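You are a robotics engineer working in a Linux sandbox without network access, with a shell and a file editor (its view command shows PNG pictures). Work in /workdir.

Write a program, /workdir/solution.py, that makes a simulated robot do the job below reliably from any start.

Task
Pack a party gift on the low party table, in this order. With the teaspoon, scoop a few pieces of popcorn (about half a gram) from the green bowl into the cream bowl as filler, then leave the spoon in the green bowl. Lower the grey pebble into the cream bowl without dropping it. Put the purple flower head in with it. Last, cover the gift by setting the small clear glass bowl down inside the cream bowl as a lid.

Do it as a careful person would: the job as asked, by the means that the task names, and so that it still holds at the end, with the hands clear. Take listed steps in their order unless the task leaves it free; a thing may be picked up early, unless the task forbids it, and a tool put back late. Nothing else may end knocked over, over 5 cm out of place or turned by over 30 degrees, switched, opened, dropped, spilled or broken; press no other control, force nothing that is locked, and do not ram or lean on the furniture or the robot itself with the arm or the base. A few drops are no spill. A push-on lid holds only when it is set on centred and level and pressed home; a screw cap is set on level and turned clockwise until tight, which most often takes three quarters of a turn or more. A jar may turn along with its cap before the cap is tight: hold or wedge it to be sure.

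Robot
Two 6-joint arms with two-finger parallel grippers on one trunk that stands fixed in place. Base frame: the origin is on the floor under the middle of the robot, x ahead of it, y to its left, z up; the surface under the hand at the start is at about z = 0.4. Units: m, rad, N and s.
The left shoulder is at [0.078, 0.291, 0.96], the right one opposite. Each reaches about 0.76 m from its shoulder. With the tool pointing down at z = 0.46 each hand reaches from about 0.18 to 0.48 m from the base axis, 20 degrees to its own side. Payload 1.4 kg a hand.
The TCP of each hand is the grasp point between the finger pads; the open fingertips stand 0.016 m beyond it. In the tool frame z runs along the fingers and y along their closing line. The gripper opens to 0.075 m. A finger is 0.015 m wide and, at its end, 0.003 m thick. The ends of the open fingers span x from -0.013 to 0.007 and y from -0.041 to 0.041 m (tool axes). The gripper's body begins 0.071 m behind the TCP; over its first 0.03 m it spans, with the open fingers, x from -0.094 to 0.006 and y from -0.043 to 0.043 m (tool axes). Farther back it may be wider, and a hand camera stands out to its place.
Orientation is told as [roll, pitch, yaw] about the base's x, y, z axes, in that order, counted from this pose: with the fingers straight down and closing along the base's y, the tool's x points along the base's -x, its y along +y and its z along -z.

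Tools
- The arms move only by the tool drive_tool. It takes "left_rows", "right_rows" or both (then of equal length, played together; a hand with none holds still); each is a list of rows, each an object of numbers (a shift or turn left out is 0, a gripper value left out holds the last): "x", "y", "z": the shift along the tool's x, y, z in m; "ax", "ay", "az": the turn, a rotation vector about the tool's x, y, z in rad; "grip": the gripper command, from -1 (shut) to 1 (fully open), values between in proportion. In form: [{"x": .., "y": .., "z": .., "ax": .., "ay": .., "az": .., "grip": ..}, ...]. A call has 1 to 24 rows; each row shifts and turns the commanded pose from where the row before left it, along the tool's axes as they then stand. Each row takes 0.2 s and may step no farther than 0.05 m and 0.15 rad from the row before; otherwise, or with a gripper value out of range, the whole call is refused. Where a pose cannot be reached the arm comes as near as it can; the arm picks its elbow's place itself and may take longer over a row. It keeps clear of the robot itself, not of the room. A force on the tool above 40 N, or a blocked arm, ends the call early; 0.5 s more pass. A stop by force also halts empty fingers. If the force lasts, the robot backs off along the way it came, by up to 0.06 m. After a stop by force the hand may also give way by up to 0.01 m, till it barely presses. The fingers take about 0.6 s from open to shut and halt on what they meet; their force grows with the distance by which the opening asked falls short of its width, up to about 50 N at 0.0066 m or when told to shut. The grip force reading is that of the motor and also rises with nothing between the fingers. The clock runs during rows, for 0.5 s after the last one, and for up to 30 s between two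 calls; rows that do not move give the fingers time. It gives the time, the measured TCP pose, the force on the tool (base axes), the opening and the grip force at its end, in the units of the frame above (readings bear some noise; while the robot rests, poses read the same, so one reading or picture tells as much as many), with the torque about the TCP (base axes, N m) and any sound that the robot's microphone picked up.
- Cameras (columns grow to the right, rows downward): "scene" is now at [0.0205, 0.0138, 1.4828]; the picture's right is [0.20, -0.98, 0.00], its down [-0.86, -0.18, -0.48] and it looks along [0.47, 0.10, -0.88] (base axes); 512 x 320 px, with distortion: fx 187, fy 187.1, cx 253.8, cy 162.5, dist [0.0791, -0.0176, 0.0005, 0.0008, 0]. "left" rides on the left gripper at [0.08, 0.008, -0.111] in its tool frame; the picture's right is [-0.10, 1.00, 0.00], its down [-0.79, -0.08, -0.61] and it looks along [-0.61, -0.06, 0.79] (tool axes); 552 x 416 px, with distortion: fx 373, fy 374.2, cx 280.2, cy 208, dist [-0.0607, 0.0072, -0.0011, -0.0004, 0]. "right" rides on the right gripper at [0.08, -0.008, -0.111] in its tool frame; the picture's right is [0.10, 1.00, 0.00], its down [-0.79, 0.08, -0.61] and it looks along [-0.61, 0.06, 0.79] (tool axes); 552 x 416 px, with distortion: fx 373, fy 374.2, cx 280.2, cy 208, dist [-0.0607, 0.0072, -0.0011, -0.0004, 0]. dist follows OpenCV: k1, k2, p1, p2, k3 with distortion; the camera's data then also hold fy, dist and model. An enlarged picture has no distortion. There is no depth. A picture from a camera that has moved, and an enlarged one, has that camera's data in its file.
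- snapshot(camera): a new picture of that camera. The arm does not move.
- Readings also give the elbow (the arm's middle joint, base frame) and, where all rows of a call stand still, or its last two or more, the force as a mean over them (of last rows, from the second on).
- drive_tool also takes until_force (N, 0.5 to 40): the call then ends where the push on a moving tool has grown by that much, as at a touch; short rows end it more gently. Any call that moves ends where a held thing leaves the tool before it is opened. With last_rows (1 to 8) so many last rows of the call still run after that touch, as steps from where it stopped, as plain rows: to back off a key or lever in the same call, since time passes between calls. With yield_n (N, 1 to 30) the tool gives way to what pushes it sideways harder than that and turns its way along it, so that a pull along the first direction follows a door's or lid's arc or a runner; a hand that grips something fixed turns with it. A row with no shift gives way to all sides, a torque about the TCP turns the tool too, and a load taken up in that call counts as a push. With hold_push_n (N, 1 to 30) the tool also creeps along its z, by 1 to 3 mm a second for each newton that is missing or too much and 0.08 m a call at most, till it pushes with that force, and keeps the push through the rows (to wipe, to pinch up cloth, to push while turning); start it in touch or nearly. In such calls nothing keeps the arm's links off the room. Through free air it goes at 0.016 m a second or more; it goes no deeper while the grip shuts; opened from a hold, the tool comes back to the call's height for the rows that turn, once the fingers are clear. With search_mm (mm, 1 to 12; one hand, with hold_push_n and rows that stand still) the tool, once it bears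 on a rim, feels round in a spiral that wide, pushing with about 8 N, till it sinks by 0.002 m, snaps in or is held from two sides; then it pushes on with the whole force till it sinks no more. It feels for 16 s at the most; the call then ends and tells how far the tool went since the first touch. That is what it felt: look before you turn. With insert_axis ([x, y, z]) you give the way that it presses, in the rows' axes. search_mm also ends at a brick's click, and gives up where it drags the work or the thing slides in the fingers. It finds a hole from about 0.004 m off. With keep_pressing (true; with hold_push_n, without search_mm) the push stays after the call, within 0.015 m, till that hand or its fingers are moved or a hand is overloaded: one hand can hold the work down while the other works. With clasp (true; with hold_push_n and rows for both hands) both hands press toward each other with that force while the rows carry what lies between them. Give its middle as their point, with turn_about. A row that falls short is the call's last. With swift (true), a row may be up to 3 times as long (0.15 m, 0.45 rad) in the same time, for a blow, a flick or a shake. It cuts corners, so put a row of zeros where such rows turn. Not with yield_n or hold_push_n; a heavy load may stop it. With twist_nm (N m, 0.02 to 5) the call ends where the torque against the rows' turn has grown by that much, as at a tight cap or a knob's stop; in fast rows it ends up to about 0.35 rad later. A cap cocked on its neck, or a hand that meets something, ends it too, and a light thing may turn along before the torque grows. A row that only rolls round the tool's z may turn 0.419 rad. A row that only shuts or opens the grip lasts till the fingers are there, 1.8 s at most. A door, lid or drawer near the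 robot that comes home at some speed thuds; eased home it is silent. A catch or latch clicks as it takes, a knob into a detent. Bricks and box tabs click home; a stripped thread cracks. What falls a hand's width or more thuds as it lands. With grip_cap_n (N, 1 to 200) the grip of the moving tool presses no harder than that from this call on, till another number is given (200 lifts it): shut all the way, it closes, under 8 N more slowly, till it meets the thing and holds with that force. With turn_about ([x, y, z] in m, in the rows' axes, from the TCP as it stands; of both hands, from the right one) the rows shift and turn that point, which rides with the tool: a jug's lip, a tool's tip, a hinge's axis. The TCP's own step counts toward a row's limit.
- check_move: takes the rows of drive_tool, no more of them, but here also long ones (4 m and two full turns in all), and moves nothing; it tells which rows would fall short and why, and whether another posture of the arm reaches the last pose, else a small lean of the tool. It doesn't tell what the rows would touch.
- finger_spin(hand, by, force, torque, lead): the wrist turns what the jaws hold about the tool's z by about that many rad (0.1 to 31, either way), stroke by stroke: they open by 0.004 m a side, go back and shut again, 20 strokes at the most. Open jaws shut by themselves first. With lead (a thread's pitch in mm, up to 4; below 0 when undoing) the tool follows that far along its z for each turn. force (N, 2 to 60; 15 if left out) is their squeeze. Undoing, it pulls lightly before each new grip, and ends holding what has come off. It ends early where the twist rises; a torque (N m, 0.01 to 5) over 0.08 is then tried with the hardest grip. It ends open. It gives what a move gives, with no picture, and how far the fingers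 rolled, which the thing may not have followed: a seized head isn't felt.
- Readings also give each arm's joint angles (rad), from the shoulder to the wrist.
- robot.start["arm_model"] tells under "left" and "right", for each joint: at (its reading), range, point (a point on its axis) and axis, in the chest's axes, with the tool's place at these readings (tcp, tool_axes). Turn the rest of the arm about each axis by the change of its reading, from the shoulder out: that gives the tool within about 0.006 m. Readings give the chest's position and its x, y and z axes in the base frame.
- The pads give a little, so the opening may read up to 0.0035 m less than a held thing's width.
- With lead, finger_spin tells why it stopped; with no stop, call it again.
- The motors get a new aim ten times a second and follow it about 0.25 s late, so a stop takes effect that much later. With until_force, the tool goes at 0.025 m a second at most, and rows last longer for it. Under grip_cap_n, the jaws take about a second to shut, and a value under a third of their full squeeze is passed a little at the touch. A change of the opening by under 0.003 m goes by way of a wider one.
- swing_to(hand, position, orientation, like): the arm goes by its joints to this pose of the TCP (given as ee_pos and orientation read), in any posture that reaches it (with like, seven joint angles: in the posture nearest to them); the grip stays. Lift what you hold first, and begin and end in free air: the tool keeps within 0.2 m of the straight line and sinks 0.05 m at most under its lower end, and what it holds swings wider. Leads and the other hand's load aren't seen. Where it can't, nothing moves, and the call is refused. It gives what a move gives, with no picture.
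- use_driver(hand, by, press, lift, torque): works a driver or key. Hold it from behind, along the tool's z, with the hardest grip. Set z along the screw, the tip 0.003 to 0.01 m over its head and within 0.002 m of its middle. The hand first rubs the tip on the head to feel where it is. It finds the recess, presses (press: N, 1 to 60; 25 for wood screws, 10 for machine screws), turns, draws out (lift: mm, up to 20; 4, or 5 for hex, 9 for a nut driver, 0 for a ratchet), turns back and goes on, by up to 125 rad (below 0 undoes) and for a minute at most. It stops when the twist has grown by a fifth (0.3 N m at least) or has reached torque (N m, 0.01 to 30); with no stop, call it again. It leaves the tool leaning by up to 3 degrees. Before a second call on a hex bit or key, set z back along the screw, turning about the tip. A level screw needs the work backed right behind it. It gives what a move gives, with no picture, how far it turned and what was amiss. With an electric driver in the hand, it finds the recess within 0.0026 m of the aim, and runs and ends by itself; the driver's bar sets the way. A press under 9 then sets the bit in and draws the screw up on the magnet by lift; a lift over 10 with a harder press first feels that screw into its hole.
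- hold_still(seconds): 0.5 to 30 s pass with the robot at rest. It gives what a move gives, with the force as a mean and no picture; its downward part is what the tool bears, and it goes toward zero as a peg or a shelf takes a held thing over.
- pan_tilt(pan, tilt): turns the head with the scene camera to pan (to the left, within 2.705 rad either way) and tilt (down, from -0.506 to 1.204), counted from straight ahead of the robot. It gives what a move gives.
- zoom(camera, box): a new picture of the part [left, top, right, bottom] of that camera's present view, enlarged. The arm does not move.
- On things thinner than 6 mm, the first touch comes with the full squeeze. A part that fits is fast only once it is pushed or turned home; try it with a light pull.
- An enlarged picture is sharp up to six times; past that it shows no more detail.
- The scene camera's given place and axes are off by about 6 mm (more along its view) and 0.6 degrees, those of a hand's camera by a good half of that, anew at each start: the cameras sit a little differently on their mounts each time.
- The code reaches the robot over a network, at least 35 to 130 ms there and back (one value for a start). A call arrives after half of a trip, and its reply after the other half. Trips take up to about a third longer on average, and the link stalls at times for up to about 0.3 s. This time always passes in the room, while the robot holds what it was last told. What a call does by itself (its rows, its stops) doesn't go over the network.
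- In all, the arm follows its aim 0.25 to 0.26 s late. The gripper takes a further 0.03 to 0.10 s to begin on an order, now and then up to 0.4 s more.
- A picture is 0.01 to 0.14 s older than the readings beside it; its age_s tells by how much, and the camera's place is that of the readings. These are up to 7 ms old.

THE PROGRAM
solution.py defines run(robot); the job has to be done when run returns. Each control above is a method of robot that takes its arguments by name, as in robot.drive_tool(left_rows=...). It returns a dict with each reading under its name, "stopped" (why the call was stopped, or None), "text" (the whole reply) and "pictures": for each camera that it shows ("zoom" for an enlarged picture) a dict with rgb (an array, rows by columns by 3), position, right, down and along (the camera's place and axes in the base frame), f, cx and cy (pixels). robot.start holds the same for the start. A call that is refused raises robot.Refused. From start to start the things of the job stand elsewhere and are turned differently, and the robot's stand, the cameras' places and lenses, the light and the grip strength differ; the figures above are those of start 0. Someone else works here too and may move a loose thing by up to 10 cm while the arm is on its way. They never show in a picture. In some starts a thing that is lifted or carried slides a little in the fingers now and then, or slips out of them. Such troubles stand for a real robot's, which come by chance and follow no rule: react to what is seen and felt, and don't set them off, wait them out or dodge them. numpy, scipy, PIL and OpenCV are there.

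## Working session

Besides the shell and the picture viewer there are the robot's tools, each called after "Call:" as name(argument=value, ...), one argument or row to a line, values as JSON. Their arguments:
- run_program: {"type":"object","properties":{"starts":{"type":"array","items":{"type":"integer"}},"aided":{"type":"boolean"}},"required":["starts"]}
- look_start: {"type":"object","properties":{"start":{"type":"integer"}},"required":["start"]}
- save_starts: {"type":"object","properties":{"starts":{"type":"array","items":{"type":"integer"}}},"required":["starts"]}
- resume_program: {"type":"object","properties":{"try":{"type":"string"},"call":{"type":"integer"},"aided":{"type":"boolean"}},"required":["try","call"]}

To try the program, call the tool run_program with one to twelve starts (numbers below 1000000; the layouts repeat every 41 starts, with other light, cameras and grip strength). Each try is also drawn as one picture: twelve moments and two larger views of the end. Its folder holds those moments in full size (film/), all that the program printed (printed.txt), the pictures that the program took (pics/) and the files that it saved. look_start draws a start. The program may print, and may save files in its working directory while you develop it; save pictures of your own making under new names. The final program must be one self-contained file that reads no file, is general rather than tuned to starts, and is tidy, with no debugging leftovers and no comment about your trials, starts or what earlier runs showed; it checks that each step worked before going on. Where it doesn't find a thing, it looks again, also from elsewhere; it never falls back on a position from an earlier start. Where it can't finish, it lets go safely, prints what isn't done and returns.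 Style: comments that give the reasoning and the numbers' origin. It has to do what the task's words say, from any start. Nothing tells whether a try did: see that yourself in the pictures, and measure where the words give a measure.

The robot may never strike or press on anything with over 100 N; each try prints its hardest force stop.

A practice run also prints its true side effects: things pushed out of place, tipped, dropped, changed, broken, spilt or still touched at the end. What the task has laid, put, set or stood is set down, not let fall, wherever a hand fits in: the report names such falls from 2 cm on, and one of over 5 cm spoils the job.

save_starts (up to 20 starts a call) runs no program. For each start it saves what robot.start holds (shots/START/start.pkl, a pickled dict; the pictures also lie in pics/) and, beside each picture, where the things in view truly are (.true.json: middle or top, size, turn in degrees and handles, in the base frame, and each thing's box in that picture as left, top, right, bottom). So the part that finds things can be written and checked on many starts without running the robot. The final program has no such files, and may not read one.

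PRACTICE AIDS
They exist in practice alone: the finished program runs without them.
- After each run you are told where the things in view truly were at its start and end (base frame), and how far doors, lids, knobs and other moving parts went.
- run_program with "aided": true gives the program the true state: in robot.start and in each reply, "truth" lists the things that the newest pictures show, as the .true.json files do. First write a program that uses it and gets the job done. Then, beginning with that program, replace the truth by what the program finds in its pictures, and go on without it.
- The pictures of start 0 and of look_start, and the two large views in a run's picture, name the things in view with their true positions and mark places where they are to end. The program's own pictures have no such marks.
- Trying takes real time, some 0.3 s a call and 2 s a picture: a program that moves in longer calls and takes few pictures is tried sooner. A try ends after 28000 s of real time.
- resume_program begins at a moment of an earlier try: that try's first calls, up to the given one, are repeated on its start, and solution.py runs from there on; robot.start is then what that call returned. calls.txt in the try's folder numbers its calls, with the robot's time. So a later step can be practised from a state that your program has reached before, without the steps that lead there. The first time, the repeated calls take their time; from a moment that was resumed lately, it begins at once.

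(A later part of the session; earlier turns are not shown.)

```bash
cd /workdir && ls -la . src dev runs && wc -l src/* dev/* && cat src/10_geometry.py src/15_shapes.py
```

```text
.:
total 88
drwxr-xr-x  9 agent agent  4096 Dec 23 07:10 .
drwxr-xr-x 22 root  root   4096 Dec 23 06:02 ..
drwxr-xr-x  2 agent agent  4096 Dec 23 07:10 __pycache__
drwxr-xr-x  2 agent agent  4096 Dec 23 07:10 dev
drwxr-xr-x  2 agent agent  4096 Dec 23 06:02 pics
drwxr-xr-x 10 agent agent  4096 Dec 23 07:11 runs
drwxr-xr-x 42 agent agent  4096 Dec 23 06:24 shots
-rw-r--r--  1 agent agent 49392 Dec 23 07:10 solution.py
drwxr-xr-x  2 agent agent  4096 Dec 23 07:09 src
drwxr-xr-x  3 agent agent  4096 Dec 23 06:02 start0

dev:
total 80
drwxr-xr-x 2 agent agent 4096 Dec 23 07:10 .
drwxr-xr-x 9 agent agent 4096 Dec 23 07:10 ..
-rw-r--r-- 1 agent agent 4620 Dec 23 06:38 ba.py
-rw-r--r-- 1 agent agent 1914 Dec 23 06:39 ba2.py
-rw-r--r-- 1 agent agent 4552 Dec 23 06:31 base0.py
-rw-r--r-- 1 agent agent 2065 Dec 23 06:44 base1.py
-rwxr-xr-x 1 agent agent  200 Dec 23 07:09 build.sh
-rw-r--r-- 1 agent agent 2089 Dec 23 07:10 common.py
-rw-r--r-- 1 agent agent 3249 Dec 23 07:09 debug.py
-rw-r--r-- 1 agent agent 1596 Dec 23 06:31 exp1.py
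-rw-r--r-- 1 agent agent 2820 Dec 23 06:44 exp2.py
-rw-r--r-- 1 agent agent 3743 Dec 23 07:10 exp3.py
-rw-r--r-- 1 agent agent  840 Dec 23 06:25 kin.py
-rw-r--r-- 1 agent agent 1107 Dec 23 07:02 load.py
-rw-r--r-- 1 agent agent  850 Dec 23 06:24 mont.py
-rw-r--r-- 1 agent agent 2165 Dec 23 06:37 pnp0.py
-rw-r--r-- 1 agent agent  749 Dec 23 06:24 tab.py
-rw-r--r-- 1 agent agent 1170 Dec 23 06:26 tab2.py

runs:
total 40
drwxr-xr-x 10 agent agent 4096 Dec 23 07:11 .
drwxr-xr-x  9 agent agent 4096 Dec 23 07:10 ..
drwxr-xr-x  3 agent agent 4096 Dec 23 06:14 002_start1
drwxr-xr-x  4 agent agent 4096 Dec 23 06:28 004_start0
drwxr-xr-x  4 agent agent 4096 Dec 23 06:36 005_start0
drwxr-xr-x  4 agent agent 4096 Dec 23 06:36 005_start2
drwxr-xr-x  4 agent agent 4096 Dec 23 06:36 005_start5
drwxr-xr-x  4 agent agent 4096 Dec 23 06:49 006_start13
drwxr-xr-x  4 agent agent 4096 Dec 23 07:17 007_start0
drwxr-xr-x  4 agent agent 4096 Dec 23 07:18 007_start7

src:
total 68
drwxr-xr-x 2 agent agent  4096 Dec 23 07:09 .
drwxr-xr-x 9 agent agent  4096 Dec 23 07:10 ..
-rw-r--r-- 1 agent agent  6040 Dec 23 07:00 10_geometry.py
-rw-r--r-- 1 agent agent  3637 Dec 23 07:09 15_shapes.py
-rw-r--r-- 1 agent agent  4147 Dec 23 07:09 20_belief.py
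-rw-r--r-- 1 agent agent 13251 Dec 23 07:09 30_vision.py
-rw-r--r-- 1 agent agent   786 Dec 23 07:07 32_fingers.py
-rw-r--r-- 1 agent agent    84 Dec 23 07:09 35_looks.py
-rw-r--r-- 1 agent agent  6651 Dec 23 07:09 40_motion.py
-rw-r--r-- 1 agent agent  5715 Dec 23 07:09 50_world.py
  155 src/10_geometry.py
   81 src/15_shapes.py
   89 src/20_belief.py
  271 src/30_vision.py
   14 src/32_fingers.py
    3 src/35_looks.py
  143 src/40_motion.py
  121 src/50_world.py
   68 dev/ba.py
   29 dev/ba2.py
   82 dev/base0.py
   32 dev/base1.py
    3 dev/build.sh
   33 dev/common.py
   54 dev/debug.py
   27 dev/exp1.py
   33 dev/exp2.py
   40 dev/exp3.py
   19 dev/kin.py
   20 dev/load.py
   15 dev/mont.py
   37 dev/pnp0.py
   14 dev/tab.py
   16 dev/tab2.py
 1399 total
import cv2
import numpy as np
from scipy.ndimage import map_coordinates
from scipy.spatial.transform import Rotation

MM = 0.001
DEG = np.pi / 180
TABLE = 0.400  # height of the table top; the fingertips feel for it where it matters


class Trouble(Exception):
    """A step cannot be done or did not work."""


# --------------------------------------------------------------------------- poses
# A pose is a 4 x 4 matrix. The helpers take arrays of numbers and then give
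# arrays of poses, so that a planner can weigh thousands of them at once.

X, Y, Z = 0, 1, 2
DOWN = np.diag([-1.0, 1.0, -1.0, 1.0])  # the tool's axes at roll = pitch = yaw = 0


def shift(x=0.0, y=0.0, z=0.0):
    x, y, z = np.broadcast_arrays(x, y, z)
    pose = np.tile(np.eye(4), x.shape + (1, 1))
    pose[..., :3, 3] = np.stack([x, y, z], -1)
    return pose


def turn(axis, angle):
    pose = np.tile(np.eye(4), np.shape(angle) + (1, 1))
    i, j = (axis + 1) % 3, (axis + 2) % 3
    pose[..., i, i] = pose[..., j, j] = np.cos(angle)
    pose[..., j, i] = np.sin(angle)
    pose[..., i, j] = -np.sin(angle)
    return pose


def nudge(six):
    """The pose made of a shift (first three numbers) and a rotation vector (last three)."""
    pose = np.eye(4)
    pose[:3, :3] = cv2.Rodrigues(np.array(six[3:], float))[0]
    pose[:3, 3] = six[:3]
    return pose


def six_of(pose):
    return np.r_[pose[:3, 3], Rotation.from_matrix(pose[:3, :3]).as_rotvec()]


def apply(pose, points):
    return points @ np.swapaxes(pose[..., :3, :3], -1, -2) + pose[..., None, :3, 3]


def place_of(pose):
    return pose[..., :3, 3]


def bearing(vector):
    return np.arctan2(vector[..., 1], vector[..., 0])


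def wrap(angle):
    return (angle + np.pi) % (2 * np.pi) - np.pi


def apart(a, b):
    """Distance as seen from above."""
    return np.linalg.norm(np.asarray(a)[..., :2] - np.asarray(b)[..., :2], axis=-1)


def grid(*axes):
    """Every combination of the values given, as one flat array for each of them."""
    return [a.ravel() for a in np.meshgrid(*axes, indexing="ij")]


def between(a, b, step, swing):
    """Poses on the straight way from a to b, at most step and swing apart, without a."""
    whole = six_of(np.linalg.inv(a) @ b)
    count = max(np.linalg.norm(whole[:3]) / step, np.linalg.norm(whole[3:]) / swing, 1)
    count = int(np.ceil(count - 1e-6))
    return np.array([a @ nudge(whole * k / count) for k in range(1, count + 1)])


def ring(radius, height, count=48):
    angle = np.linspace(0, 2 * np.pi, count, endpoint=False)
    return np.c_[radius * np.cos(angle), radius * np.sin(angle), np.full(count, height)]


# --------------------------------------------------------------------------- kinematics

JOINTS = [0, 1, 3, 4, 5, 6]  # the readings hold seven angles, of which the third is idle


class Chain:
    """An arm: a turn about z, three about y, and a wrist that turns about x and z.

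    The arm model is brought to the posture in which the upper arm is level and
    the fingers point down. There all axes lie along the base's, which gives the
    inverse in closed form.
    """

    SQUARE = np.array([0, 90, 90, 0, 90, 0]) * DEG

    def __init__(self, start, side):
        model = start["arm_model"][side]
        chest = np.eye(4)
        chest[:3, :3], chest[:3, 3] = np.transpose(start["chest axes"]), start["chest position"]
        self.low, self.high = np.array(model["range"])[JOINTS].T
        moved, points, axes = chest, [], []
        for joint, square in zip(JOINTS, self.SQUARE):
            point, axis = np.array(model["point"][joint]), np.array(model["axis"][joint])
            points.append(apply(moved, point[None])[0])
            axes.append(moved[:3, :3] @ axis)
            spin = nudge(np.r_[0, 0, 0, axis * (square - model["at"][joint])])
            moved = moved @ shift(*point) @ spin @ shift(*-point)
        self.sign = np.round(axes).sum(1)
        self.base, self.shoulder, self.elbow, self.wrist = points[:4]
        self.cross = np.array([points[5][X], self.base[Y], points[4][Z]])  # last two axes meet
        self.tool = shift(*apply(moved, np.array([model["tcp"]]))[0] - self.cross) @ DOWN

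    def links(self, joints):
        """Poses at the shoulder, the elbow, the wrist and the tool."""
        a = np.moveaxis((joints - self.SQUARE) * self.sign, -1, 0)
        shoulder = shift(*self.base) @ turn(Z, a[0]) @ shift(*self.shoulder - self.base)
        elbow = shoulder @ turn(Y, a[1]) @ shift(*self.elbow - self.shoulder)
        wrist = elbow @ turn(Y, a[2]) @ shift(*self.wrist - self.elbow)
        cross = wrist @ turn(Y, a[3]) @ shift(*self.cross - self.wrist)
        return shoulder, elbow, wrist, cross @ turn(X, a[4]) @ turn(Z, a[5]) @ self.tool

    def forward(self, joints):
        return self.links(joints)[-1]

    def inverse(self, pose):
        """Joint angles with the elbow up; not a number where the arm is too short."""
        cross = pose @ np.linalg.inv(self.tool)
        azimuth = bearing(place_of(cross) - self.base)
        flat = shift(*self.base) @ turn(Z, -azimuth) @ shift(*-self.base) @ cross
        pitch = np.arctan2(flat[..., X, Z], flat[..., Z, Z])
        swing = np.arcsin(np.clip(-flat[..., Y, Z], -1, 1))
        roll = np.arctan2(flat[..., Y, X], flat[..., Y, Y])

        def plane(v):  # in the arm's plane, a turn about y adds to this number's angle
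            return v[..., X] - 1j * v[..., Z]

        upper, fore = plane(self.elbow - self.shoulder), plane(self.wrist - self.elbow)
        span = plane(place_of(flat) - self.shoulder)
        span = span - plane(self.cross - self.wrist) * np.exp(1j * pitch)
        cosine = (abs(span) ** 2 - abs(upper) ** 2 - abs(fore) ** 2) / (2 * abs(upper * fore))
        bend = np.arccos(np.where(abs(cosine) < 1, cosine, np.nan)) - np.angle(fore / upper)
        lift = np.arctan2(span.imag, span.real) - np.angle(upper + fore * np.exp(1j * bend))
        angles = np.stack([azimuth, lift, bend, pitch - lift - bend, swing, roll], -1)
        return self.SQUARE + angles * self.sign


# --------------------------------------------------------------------------- shapes
# Measured in close-up pictures. A thing's frame has its origin under its middle,
# on what it stands on; x runs along it.

# Outer radius against height, from the foot to the rim. The walls are 3-4 mm thick.
BOWL_WALL = MM * np.array([(28, 1), (46.4, 10), (54.6, 20), (59, 30), (64.6, 40), (69.2, 50),
                           (72.2, 57), (70, 59.5)])
BOWL_LIP = MM * np.array([(72.2, 57), (71.6, 58.7), (70, 59.5)])
GLASS_WALL = MM * np.array([(28, 0), (43, 9), (53, 21), (59, 32), (62, 39)])
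BOWL_FLOOR, BOWL_RIM = 7 * MM, 61 * MM
GLASS_FLOOR, GLASS_RIM = 5 * MM, 40 * MM

# Stations along the spoon from its tip to the handle's end: x, half width, height.
SPOON_LINE = MM * np.array([
    (70, 0.5, 7.5), (68, 4.5, 7.6), (64, 8.3, 7.9), (57, 11.8, 8.4), (47, 13.9, 9),
    (37, 12.8, 9.8), (30, 9, 10.8), (26, 4.8, 11.6), (23, 2.4, 12.2), (17, 2.1, 13),
    (0, 2.6, 10.8), (-20, 3.3, 6.5), (-43, 4.1, 2.6), (-58, 4.2, 1.3), (-66, 4, 1.8),
    (-70, 1.5, 2.3)])
SPOON_CUP = np.array([47, 0, 2]) * MM  # the deepest place of its bowl
PEBBLE_SIZE = np.array([63, 41, 23]) * MM
FLOWER_SIZE = np.array([48, 48, 12]) * MM


def ellipsoid(size):
    levels = np.linspace(-80, 80, 9) * DEG
    return np.concatenate([ring(np.cos(a), 1 + np.sin(a), 32) for a in levels]) * size / 2


def box(xs, ys, zs):
    return np.transpose(grid(xs, ys, zs)) * MM


def hand_parts(side, opening):
    """Corners of the hand's convex parts in the tool frame: two fingers, rack, motor, camera.

    The sizes are the stated ones, widened to what the pictures show of the fingers' roots.
    """
    finger = np.r_[box([-7, 6], [0, 3], [16]), box([-94, 7], [0, 30], [-66])]
    finger = finger + [0, opening / 2, 0]
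    sideways = 8 if side == "left" else -8
    return [finger, finger * [1, -1, 1],
            box([-94, 7], [-45, 45], [-66, -90]),
            box([-78, -10], [-32, 32], [-90, -200]),
            box([73, 104], [sideways - 13, sideways + 13], [-106, -138])]


FINGERTIP = np.array([4.7, 2.1, 15]) * MM  # what the camera sees as a tip, from the finger's face


def skin(corners, spacing):
    """Points over the surface of a six-sided part, given its corners in grid order."""
    corners = corners.reshape(2, 2, 2, 3)
    counts = [int(np.linalg.norm(np.diff(corners, axis=k), axis=-1).max() / spacing) + 2
              for k in range(3)]
    shares = np.transpose(grid(*[np.linspace(0, 1, count) for count in counts]))
    shares = shares[np.any(shares % 1 == 0, axis=1)]
    u, v, w = (np.c_[1 - share, share] for share in shares.T)
    return np.einsum("ni,nj,nk,ijkc->nc", u, v, w, corners)


class Vessel:
    """Distances to a round bowl, looked up in a table of its cross-section (1 mm cells)."""

    def __init__(self, wall, floor):
        outer = np.r_[[[0, 0]], wall]
        inner = np.c_[wall[:, 0] - 4 * MM, np.maximum(wall[:, 1] + 1 * MM, floor)]
        solid = np.zeros((200, 200), np.uint8)
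        cv2.fillPoly(solid, [np.int32(np.r_[outer, inner[::-1], [[0, floor]]] / MM + 0.5)], 1)
        self.table = MM * (cv2.distanceTransform(1 - solid, cv2.DIST_L2, 5)
                           - cv2.distanceTransform(solid, cv2.DIST_L2, 5))

    def distance(self, points, foot):
        cells = [np.clip(length / MM + 0.5, 0, 199).astype(int)
                 for length in (points[..., Z] - foot[Z], apart(points, foot))]
        return self.table[cells[0], cells[1]]


VESSELS = {"green bowl": Vessel(BOWL_WALL, BOWL_FLOOR), "cream bowl": Vessel(BOWL_WALL, BOWL_FLOOR),
           "glass bowl": Vessel(GLASS_WALL, GLASS_FLOOR)}
```

```bash
cd /workdir && cat src/20_belief.py src/30_vision.py src/32_fingers.py src/35_looks.py
```

```text
# --------------------------------------------------------------------------- belief

ARMS = ("left", "right")
THINGS = ("green bowl", "cream bowl", "glass bowl", "pebble", "flower", "spoon")

# Standard deviations of a thing's shift and turn along its own axes.
ON_TABLE = np.array([30 * MM, 30 * MM, 0.4 * MM, 0.2 * DEG, 0.2 * DEG, 20 * DEG])
ANYHOW = np.array([30 * MM, 30 * MM, 15 * MM, 20 * DEG, 20 * DEG, 20 * DEG])


def jacobian(function, at, which):
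    value = function(at)
    steps = np.eye(len(at))[which] * 1e-5
    return value, np.transpose([function(at + step) - value for step in steps]) / 1e-5


class Belief:
    """A Kalman filter over all that the readings and the first guesses get wrong.

    Every entry has six numbers. An arm has its joints' zero errors, and a part
    that changes with the posture ("give"). A camera has the error of its mount,
    a thing the offset from the pose at which it was first put down here.
    """

    def __init__(self, chains):
        spreads = {"scene camera": [6 * MM, 6 * MM, 10 * MM] + [0.6 * DEG] * 3}
        for side in ARMS:
            spreads[side] = [1.2 * DEG] * 3 + [2 * DEG] * 3  # adds up to the stated 2-6 degrees
            spreads[side + " give"] = [0.25 * DEG] * 6
            spreads[side + " camera"] = [3.5 * MM, 3.5 * MM, 6 * MM] + [0.35 * DEG] * 3
        spreads.update({name: ON_TABLE for name in THINGS})
        self.slot = {name: np.arange(6) + 6 * k for k, name in enumerate(spreads)}
        self.spreads = {name: np.array(spread) for name, spread in spreads.items()}
        self.mean = np.zeros(6 * len(spreads))
        self.cov = np.diag(np.concatenate(list(spreads.values())) ** 2)
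        self.chains = chains
        self.anchor = {}  # a thing's pose, in the base frame or in its holder's tool frame
        self.holder = {}

    def entry(self, name, state=None):
        return (self.mean if state is None else state)[self.slot[name]]

    def joint_error(self, side, state=None):
        return self.entry(side, state) + self.entry(side + " give", state)

    def tool(self, side, joints, state=None):
        return self.chains[side].forward(joints[side] + self.joint_error(side, state))

    def thing(self, name, joints, state=None):
        pose = self.anchor[name] @ nudge(self.entry(name, state))
        return self.tool(self.holder[name], joints, state) @ pose if self.holder[name] else pose

    def put(self, name, pose, spread, holder=None):
        """Start afresh with a thing: it is at about this pose."""
        slot = self.slot[name]
        self.anchor[name], self.holder[name] = pose, holder
        self.mean[slot] = self.cov[slot] = self.cov[:, slot] = 0
        self.cov[slot, slot] = np.square(spread)

    def travel(self, side, distance):
        """The joints have turned this far (rad); a radian makes the give all but new."""
        slot, kept = self.slot[side + " give"], np.exp(-distance)
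        self.mean[slot] *= kept
        self.cov[slot] *= kept
        self.cov[:, slot] *= kept
        self.cov[slot, slot] += (1 - kept**2) * self.spreads[side + " give"] ** 2

    def update(self, misfit, names, limit=np.inf):
        """Take in a measurement, unless it is too unlikely (chi-square over limit).

        misfit gives, for a state, the measurement's errors in standard deviations;
        names are the entries that it depends on.
        """
        which = np.concatenate([self.slot[name] for name in dict.fromkeys(names)])
        prior, state = self.cov[np.ix_(which, which)], self.mean
        for _ in range(3):
            errors, slope = jacobian(misfit, state, which)
            weight = slope.T @ slope
            soften = np.linalg.inv(np.eye(len(which)) + weight @ prior)
            pull = soften @ slope.T @ (slope @ (state - self.mean)[which] - errors)
            state = self.mean + self.cov[:, which] @ pull
        if pull @ prior @ pull + np.sum(misfit(state) ** 2) > limit:
            return False
        self.mean = state
        self.cov = self.cov - self.cov[:, which] @ soften @ weight @ self.cov[which]
        self.cov = (self.cov + self.cov.T) / 2
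        return True


# --------------------------------------------------------------------------- pictures


def ramp(value, low, high):
    return np.clip((value - low) / (high - low), 0, 1)


def camera_pose(picture):
    """The stated pose of a picture's camera: x to the right, y down, z along the view."""
    pose = shift(*picture["position"])
    axes = np.transpose([picture["right"], picture["down"], picture["along"]])
    pose[:3, :3] = Rotation.from_matrix(axes).as_matrix()
    return pose


class View:
    """A picture without distortion, with its colours counted from the table paper's.

    Logarithms of colour ratios do not change in a shadow, and taking off the
    paper's own values removes the light's and the camera's cast. That leaves three
    maps: blue (blue over red), green (green over both) and light (brightness).
    """

    def __init__(self, picture, camera, mount, joints, openings, belief):
        self.camera, self.mount, self.belief = camera, mount, belief
        self.joints, self.openings = dict(joints), dict(openings)
        self.focal, self.centre = picture["f"], np.array([picture["cx"], picture["cy"]])
        self.rgb = picture["rgb"]
        if "dist" in picture:
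            ideal = np.array([[self.focal, 0, self.centre[0]], [0, self.focal, self.centre[1]],
                              [0, 0, 1]])
            lens = ideal.copy()
            lens[1, 1] = picture["fy"]
            self.rgb = cv2.undistort(self.rgb, lens, np.array(picture["dist"]), None, ideal)
        self.hidden = self.robot_mask()
        red, green, blue = cv2.split(np.log(cv2.GaussianBlur(np.float32(self.rgb), (0, 0), 0.7) + 4))
        colour = np.dstack([blue - red, green - (red + blue) / 2, green])
        self.blue, self.green, self.light = cv2.split(colour - np.float32(self.paper(colour)))

    def pose(self, state=None):
        pose = self.mount @ nudge(self.belief.entry(self.camera + " camera", state))
        if self.camera in ARMS:
            pose = self.belief.tool(self.camera, self.joints, state) @ pose
        return pose

    def flatten(self, points):
        """Pixels of points given in the camera's frame."""
        return points[..., :2] / np.maximum(points[..., 2:], 0.01) * self.focal + self.centre

    def pixels(self, points):
        return self.flatten(apply(np.linalg.inv(self.pose()), points))

    def on_level(self, pixels, height):
        """Where the rays of these pixels meet the level plane at that height."""
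        pose = self.pose()
        rays = np.c_[(pixels - self.centre) / self.focal, np.ones(len(pixels))] @ pose[:3, :3].T
        return place_of(pose) + rays * (height - pose[Z, 3]) / np.minimum(rays[:, Z:], -0.05)

    def sample(self, image, pixels):
        """The image's values there; not a number outside it and where the robot is in the way."""
        return map_coordinates(np.where(self.hidden, np.nan, image),
                               [pixels[..., 1], pixels[..., 0]], order=1, cval=np.nan)

    def robot_mask(self):
        """Pixels that either arm covers, with a margin for what is not known of its place."""
        mask = np.zeros(self.rgb.shape[:2], np.uint8)
        to_camera = np.linalg.inv(self.pose())
        for side in ARMS:
            true_joints = self.joints[side] + self.belief.joint_error(side)
            *bends, tool = self.belief.chains[side].links(true_joints)
            parts = [apply(tool, part) for part in hand_parts(side, self.openings[side])]
            if side == self.camera:
                parts = parts[:3]
            else:
                cube = box(*[[-35, 35]] * 3)  # the links are about 7 cm thick
                ends = [place_of(bend) + cube for bend in bends] + [parts[3]]
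                parts += [np.r_[a, b] for a, b in zip(ends, ends[1:])]
            for part in parts:
                part = apply(to_camera, part)
                if part[:, Z].min() > 0.02:
                    cv2.fillConvexPoly(mask, cv2.convexHull(np.int32(self.flatten(part))), 1)
        return cv2.dilate(mask, np.ones((11, 11), np.uint8)) > 0

    def paper(self, colour):
        """The commonest colour of the table within the arms' reach, away from the bowls."""
        xs, ys = grid(np.arange(0.34, 0.64, 0.004), np.arange(-0.34, 0.38, 0.004))
        points = np.c_[xs, ys, np.full(len(xs), TABLE)]
        for name in ("green bowl", "cream bowl"):
            if name in self.belief.anchor:
                points = points[apart(points, place_of(self.belief.thing(name, self.joints))) > 0.1]
        pixels = self.pixels(points)
        values = np.transpose([self.sample(channel, pixels) for channel in cv2.split(colour)])
        values = values[np.isfinite(values[:, 0])]
        if len(values) < 100:
            values = colour[~self.hidden]
        scale = np.array([0.04, 0.02, 0.25])  # how much the paper itself varies
        values = values[::max(len(values) // 600, 1)]
        alike = np.linalg.norm((values[:, None] - values) / scale, axis=-1) < 1
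        return values[alike[alike.sum(1).argmax()]].mean(0)


class Look:
    """What a thing looks like, and how to find it in a view.

    Finding has two stages: a template of its outline is laid over the view as
    seen on a level plane, and from the best place the outline is drawn onto the
    picture's edges.
    """

    cell = 2 * MM  # of the level map
    band = 10 * MM  # width of the surround that has to look different
    yaws = np.zeros(1)
    least_score = 0.3
    least_share = 0.75  # of the outline in view that has to lie on edges
    least_step = 0.3
    roughness = 0.3 * MM  # how far the true outline may lie from the model's
    convex = True

    def __init__(self, points, height):
        self.points, self.height = points, height

    def likeness(self, view):
        """How much each pixel looks like the thing, from 0 to 1."""
        raise NotImplementedError

    def contrast(self, view):
        """A map that steps down at the thing's outline."""
        return self.likeness(view)

    def contour(self, flat):
        """Indices of the model's points that go round its outline, given their 2D places."""
        return cv2.convexHull(np.float32(flat), returnPoints=False)[:, 0] if self.convex \
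            else np.arange(len(flat))

    def template(self, yaw, sight):
        points = apply(turn(Z, yaw), self.points)
        flat = points[:, :2] - sight[:2] / sight[Z] * (points[:, Z:] - self.height)
        half = int((abs(flat).max() + self.band) / self.cell) + 2
        inside = np.zeros((2 * half + 1,) * 2, np.uint8)
        corners = np.int32(16 * (flat[self.contour(flat), ::-1] / self.cell + half))
        cv2.fillPoly(inside, [corners], 1, shift=4)
        away = cv2.distanceTransform(1 - inside, cv2.DIST_L2, 3) * self.cell
        inside, around = self.trim(inside), (away > self.cell) & (away <= self.cell + self.band)
        return np.float32(inside / inside.sum() - around / around.sum())

    def trim(self, inside):
        """The part of the thing's inside that has its colour."""
        return inside

    def spot(self, view, middle, reach, base):
        """The best place within reach of middle for the thing standing at the height base.

        Gives its pose and a score, which is 1 for a perfect match in full view.
        """
        steps = np.arange(-reach - 0.08, reach + 0.08, self.cell)
        xs, ys = np.meshgrid(middle[X] + steps, middle[Y] + steps, indexing="ij")
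        points = np.dstack([xs, ys, np.full(xs.shape, base + self.height)])
        seen = np.float32(np.nan_to_num(view.sample(self.likeness(view), view.pixels(points)) - 0.5))
        sight = np.r_[middle[:2], base] - place_of(view.pose())
        within, best = apart(points, middle) <= reach, (-1, None)
        for yaw in self.yaws:
            scores = np.where(within, cv2.filter2D(seen, -1, self.template(yaw, sight)), -1)
            k = np.unravel_index(scores.argmax(), scores.shape)
            if scores[k] > best[0]:
                best = scores[k], shift(xs[k], ys[k], base) @ turn(Z, yaw)
        return best[1], float(best[0])

    def outline(self, view, pose, count=140):
        """Points evenly round the outline of the thing at pose (camera frame), with normals."""
        flat = view.flatten(apply(pose, self.points))
        order = self.contour(flat)
        order = np.r_[order, order[0]]
        sides = np.diff(flat[order], axis=0)
        way = np.r_[0, np.cumsum(np.linalg.norm(sides, axis=1) + 1e-9)]
        at = (np.arange(count) + 0.5) * way[-1] / count
        points = np.transpose([np.interp(at, way, column) for column in self.points[order].T])
        sides = sides[np.searchsorted(way, at) - 1]
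        outward = np.sign(cv2.contourArea(np.float32(flat[order]), True))
        return points, outward * sides[:, ::-1] * [1, -1] / np.linalg.norm(sides, axis=1)[:, None]

    def clean(self, view, rays):
        """Whether the picture is as it should be around an edge at each step of these rays."""
        return True

    def edges(self, view, contrast, pixels, normals, reach):
        """The strongest step within reach (pixels) along each normal: its offset, or nan."""
        steps = np.arange(-reach, reach + 0.1, 0.5)

        def rays(offset):
            return pixels[:, None] + (steps + offset)[:, None] * normals[:, None]

        drop = sum(view.sample(contrast, rays(-d)) - view.sample(contrast, rays(d))
                   for d in (0.7, 1.7)) / 2
        shown = np.isfinite(drop[:, len(steps) // 2])
        drop = np.nan_to_num(drop) * self.clean(view, rays) * (1 - 0.3 * (steps / reach) ** 2)
        top = drop.max(1, keepdims=True)
        peak = np.maximum(drop - 0.6 * top, 0) * (abs(steps - steps[drop.argmax(1), None]) < 2.2)
        offsets = peak @ steps / (peak.sum(1) + 1e-9)
        return np.where(shown & (top[:, 0] > self.least_step), offsets, np.nan), shown

    def trace(self, view, pose, spread):
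        """Draw the outline onto the edges, from about this pose. Gives a Sighting or None."""
        start = np.linalg.inv(view.pose()) @ pose
        scale = view.focal / max(start[Z, 3], 0.05)  # pixels per metre
        contrast, six = self.contrast(view), np.zeros(6)
        for reach in np.maximum(self.band * scale * np.array([1, 0.7, 0.5, 0.3, 0.2]), 2.5):
            points, normals = self.outline(view, start @ nudge(six))
            pixels = view.flatten(apply(start @ nudge(six), points))
            offsets, shown = self.edges(view, contrast, pixels, normals, reach)
            hit = np.isfinite(offsets)
            if hit.sum() < 15:
                return None
            sighting = Sighting(view, points[hit], normals[hit],
                                pixels[hit] + offsets[hit, None] * normals[hit])
            noise = max(np.hypot(0.5, self.roughness * scale), reach / 6)
            for _ in range(3):
                errors, slope = jacobian(lambda s: sighting.errors(start @ nudge(s)), six, range(6))
                weighed = slope.T / (noise**2 + errors**2) / 5  # five neighbours err alike
                six = six - np.linalg.solve(weighed @ slope + np.diag(spread**-2.0),
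                                            weighed @ errors + six / spread**2)
        good = abs(sighting.errors(start @ nudge(six))) < 2.5 * noise
        sighting = Sighting(view, sighting.points[good], sighting.normals[good],
                            sighting.pixels[good])
        sighting.pose = pose @ nudge(six)
        sighting.noise = noise * np.sqrt(max(good.sum() / 15, 1))  # worth 15 separate points
        sighting.shown, sighting.share = shown.mean(), good.sum() / shown.sum()
        return sighting


class Sighting:
    """Points of a thing's model, and the edges in a view that they belong on."""

    def __init__(self, view, points, normals, pixels):
        self.view, self.points, self.normals, self.pixels = view, points, normals, pixels

    def errors(self, pose):
        """Distances (pixels) from the edges, with the thing at pose in the camera's frame."""
        return np.sum((self.view.flatten(apply(pose, self.points)) - self.pixels) * self.normals, 1)


class BowlLook(Look):
    """Both snack bowls are bluer than the paper, the cream by 0.2 and the green by 0.55.

    Their glazed outsides mirror the paper, so it is the bright rim that is traced.
    """

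    cell = 3 * MM
    least_step = 0.08

    def __init__(self, green):
        super().__init__(np.concatenate([ring(r, z, 90) for r, z in BOWL_LIP]), BOWL_RIM)
        self.is_green = green

    def likeness(self, view):
        if self.is_green:
            return ramp(view.blue, 0.2, 0.35) * ramp(view.green, 0.04, 0.09)
        return (ramp(view.blue, 0.05, 0.12) * ramp(view.blue, 0.45, 0.35)
                * ramp(abs(view.green), 0.08, 0.05) * ramp(view.light, -0.3, -0.1))

    def trim(self, inside):
        """Only the outer 25 mm: the middle may be filled."""
        return inside * (cv2.distanceTransform(inside, cv2.DIST_L2, 3) * self.cell < 25 * MM)

    def contrast(self, view):
        return view.blue + np.maximum(view.light, -0.6) / 2

    def clean(self, view, rays):
        inside = rays(-2.5)
        return (view.sample(view.blue, inside) > 0.07) & (view.sample(view.light, inside) > -0.3)


def fingertip(view, guess):
    """The pixel of the fingertip near guess, or None where it does not stand out."""
    left, top = np.int32(guess) - 35
    light, blue = (m[top:top + 80, left:left + 70] for m in (view.light, view.blue))
    finger = (light < -0.3) & (blue > 0.1)  # dark grey: bluer than paper, floor and shadows
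    _, labels = cv2.connectedComponents(np.uint8(finger))
    rows, columns = np.nonzero(finger & (labels == np.bincount(labels[-1], finger[-1]).argmax()))
    # Seen from the camera, the last 20 rows of a finger cover about 300 pixels.
    if len(rows) == 0 or rows.min() == 0 or not 220 < np.sum(rows < rows.min() + 20) < 380:
        return None
    end = rows < rows.min() + 6
    return np.array([left + columns[end].mean(), top + rows[end].mean()])


LOOKS = {"green bowl": BowlLook(green=True), "cream bowl": BowlLook(green=False)}
```

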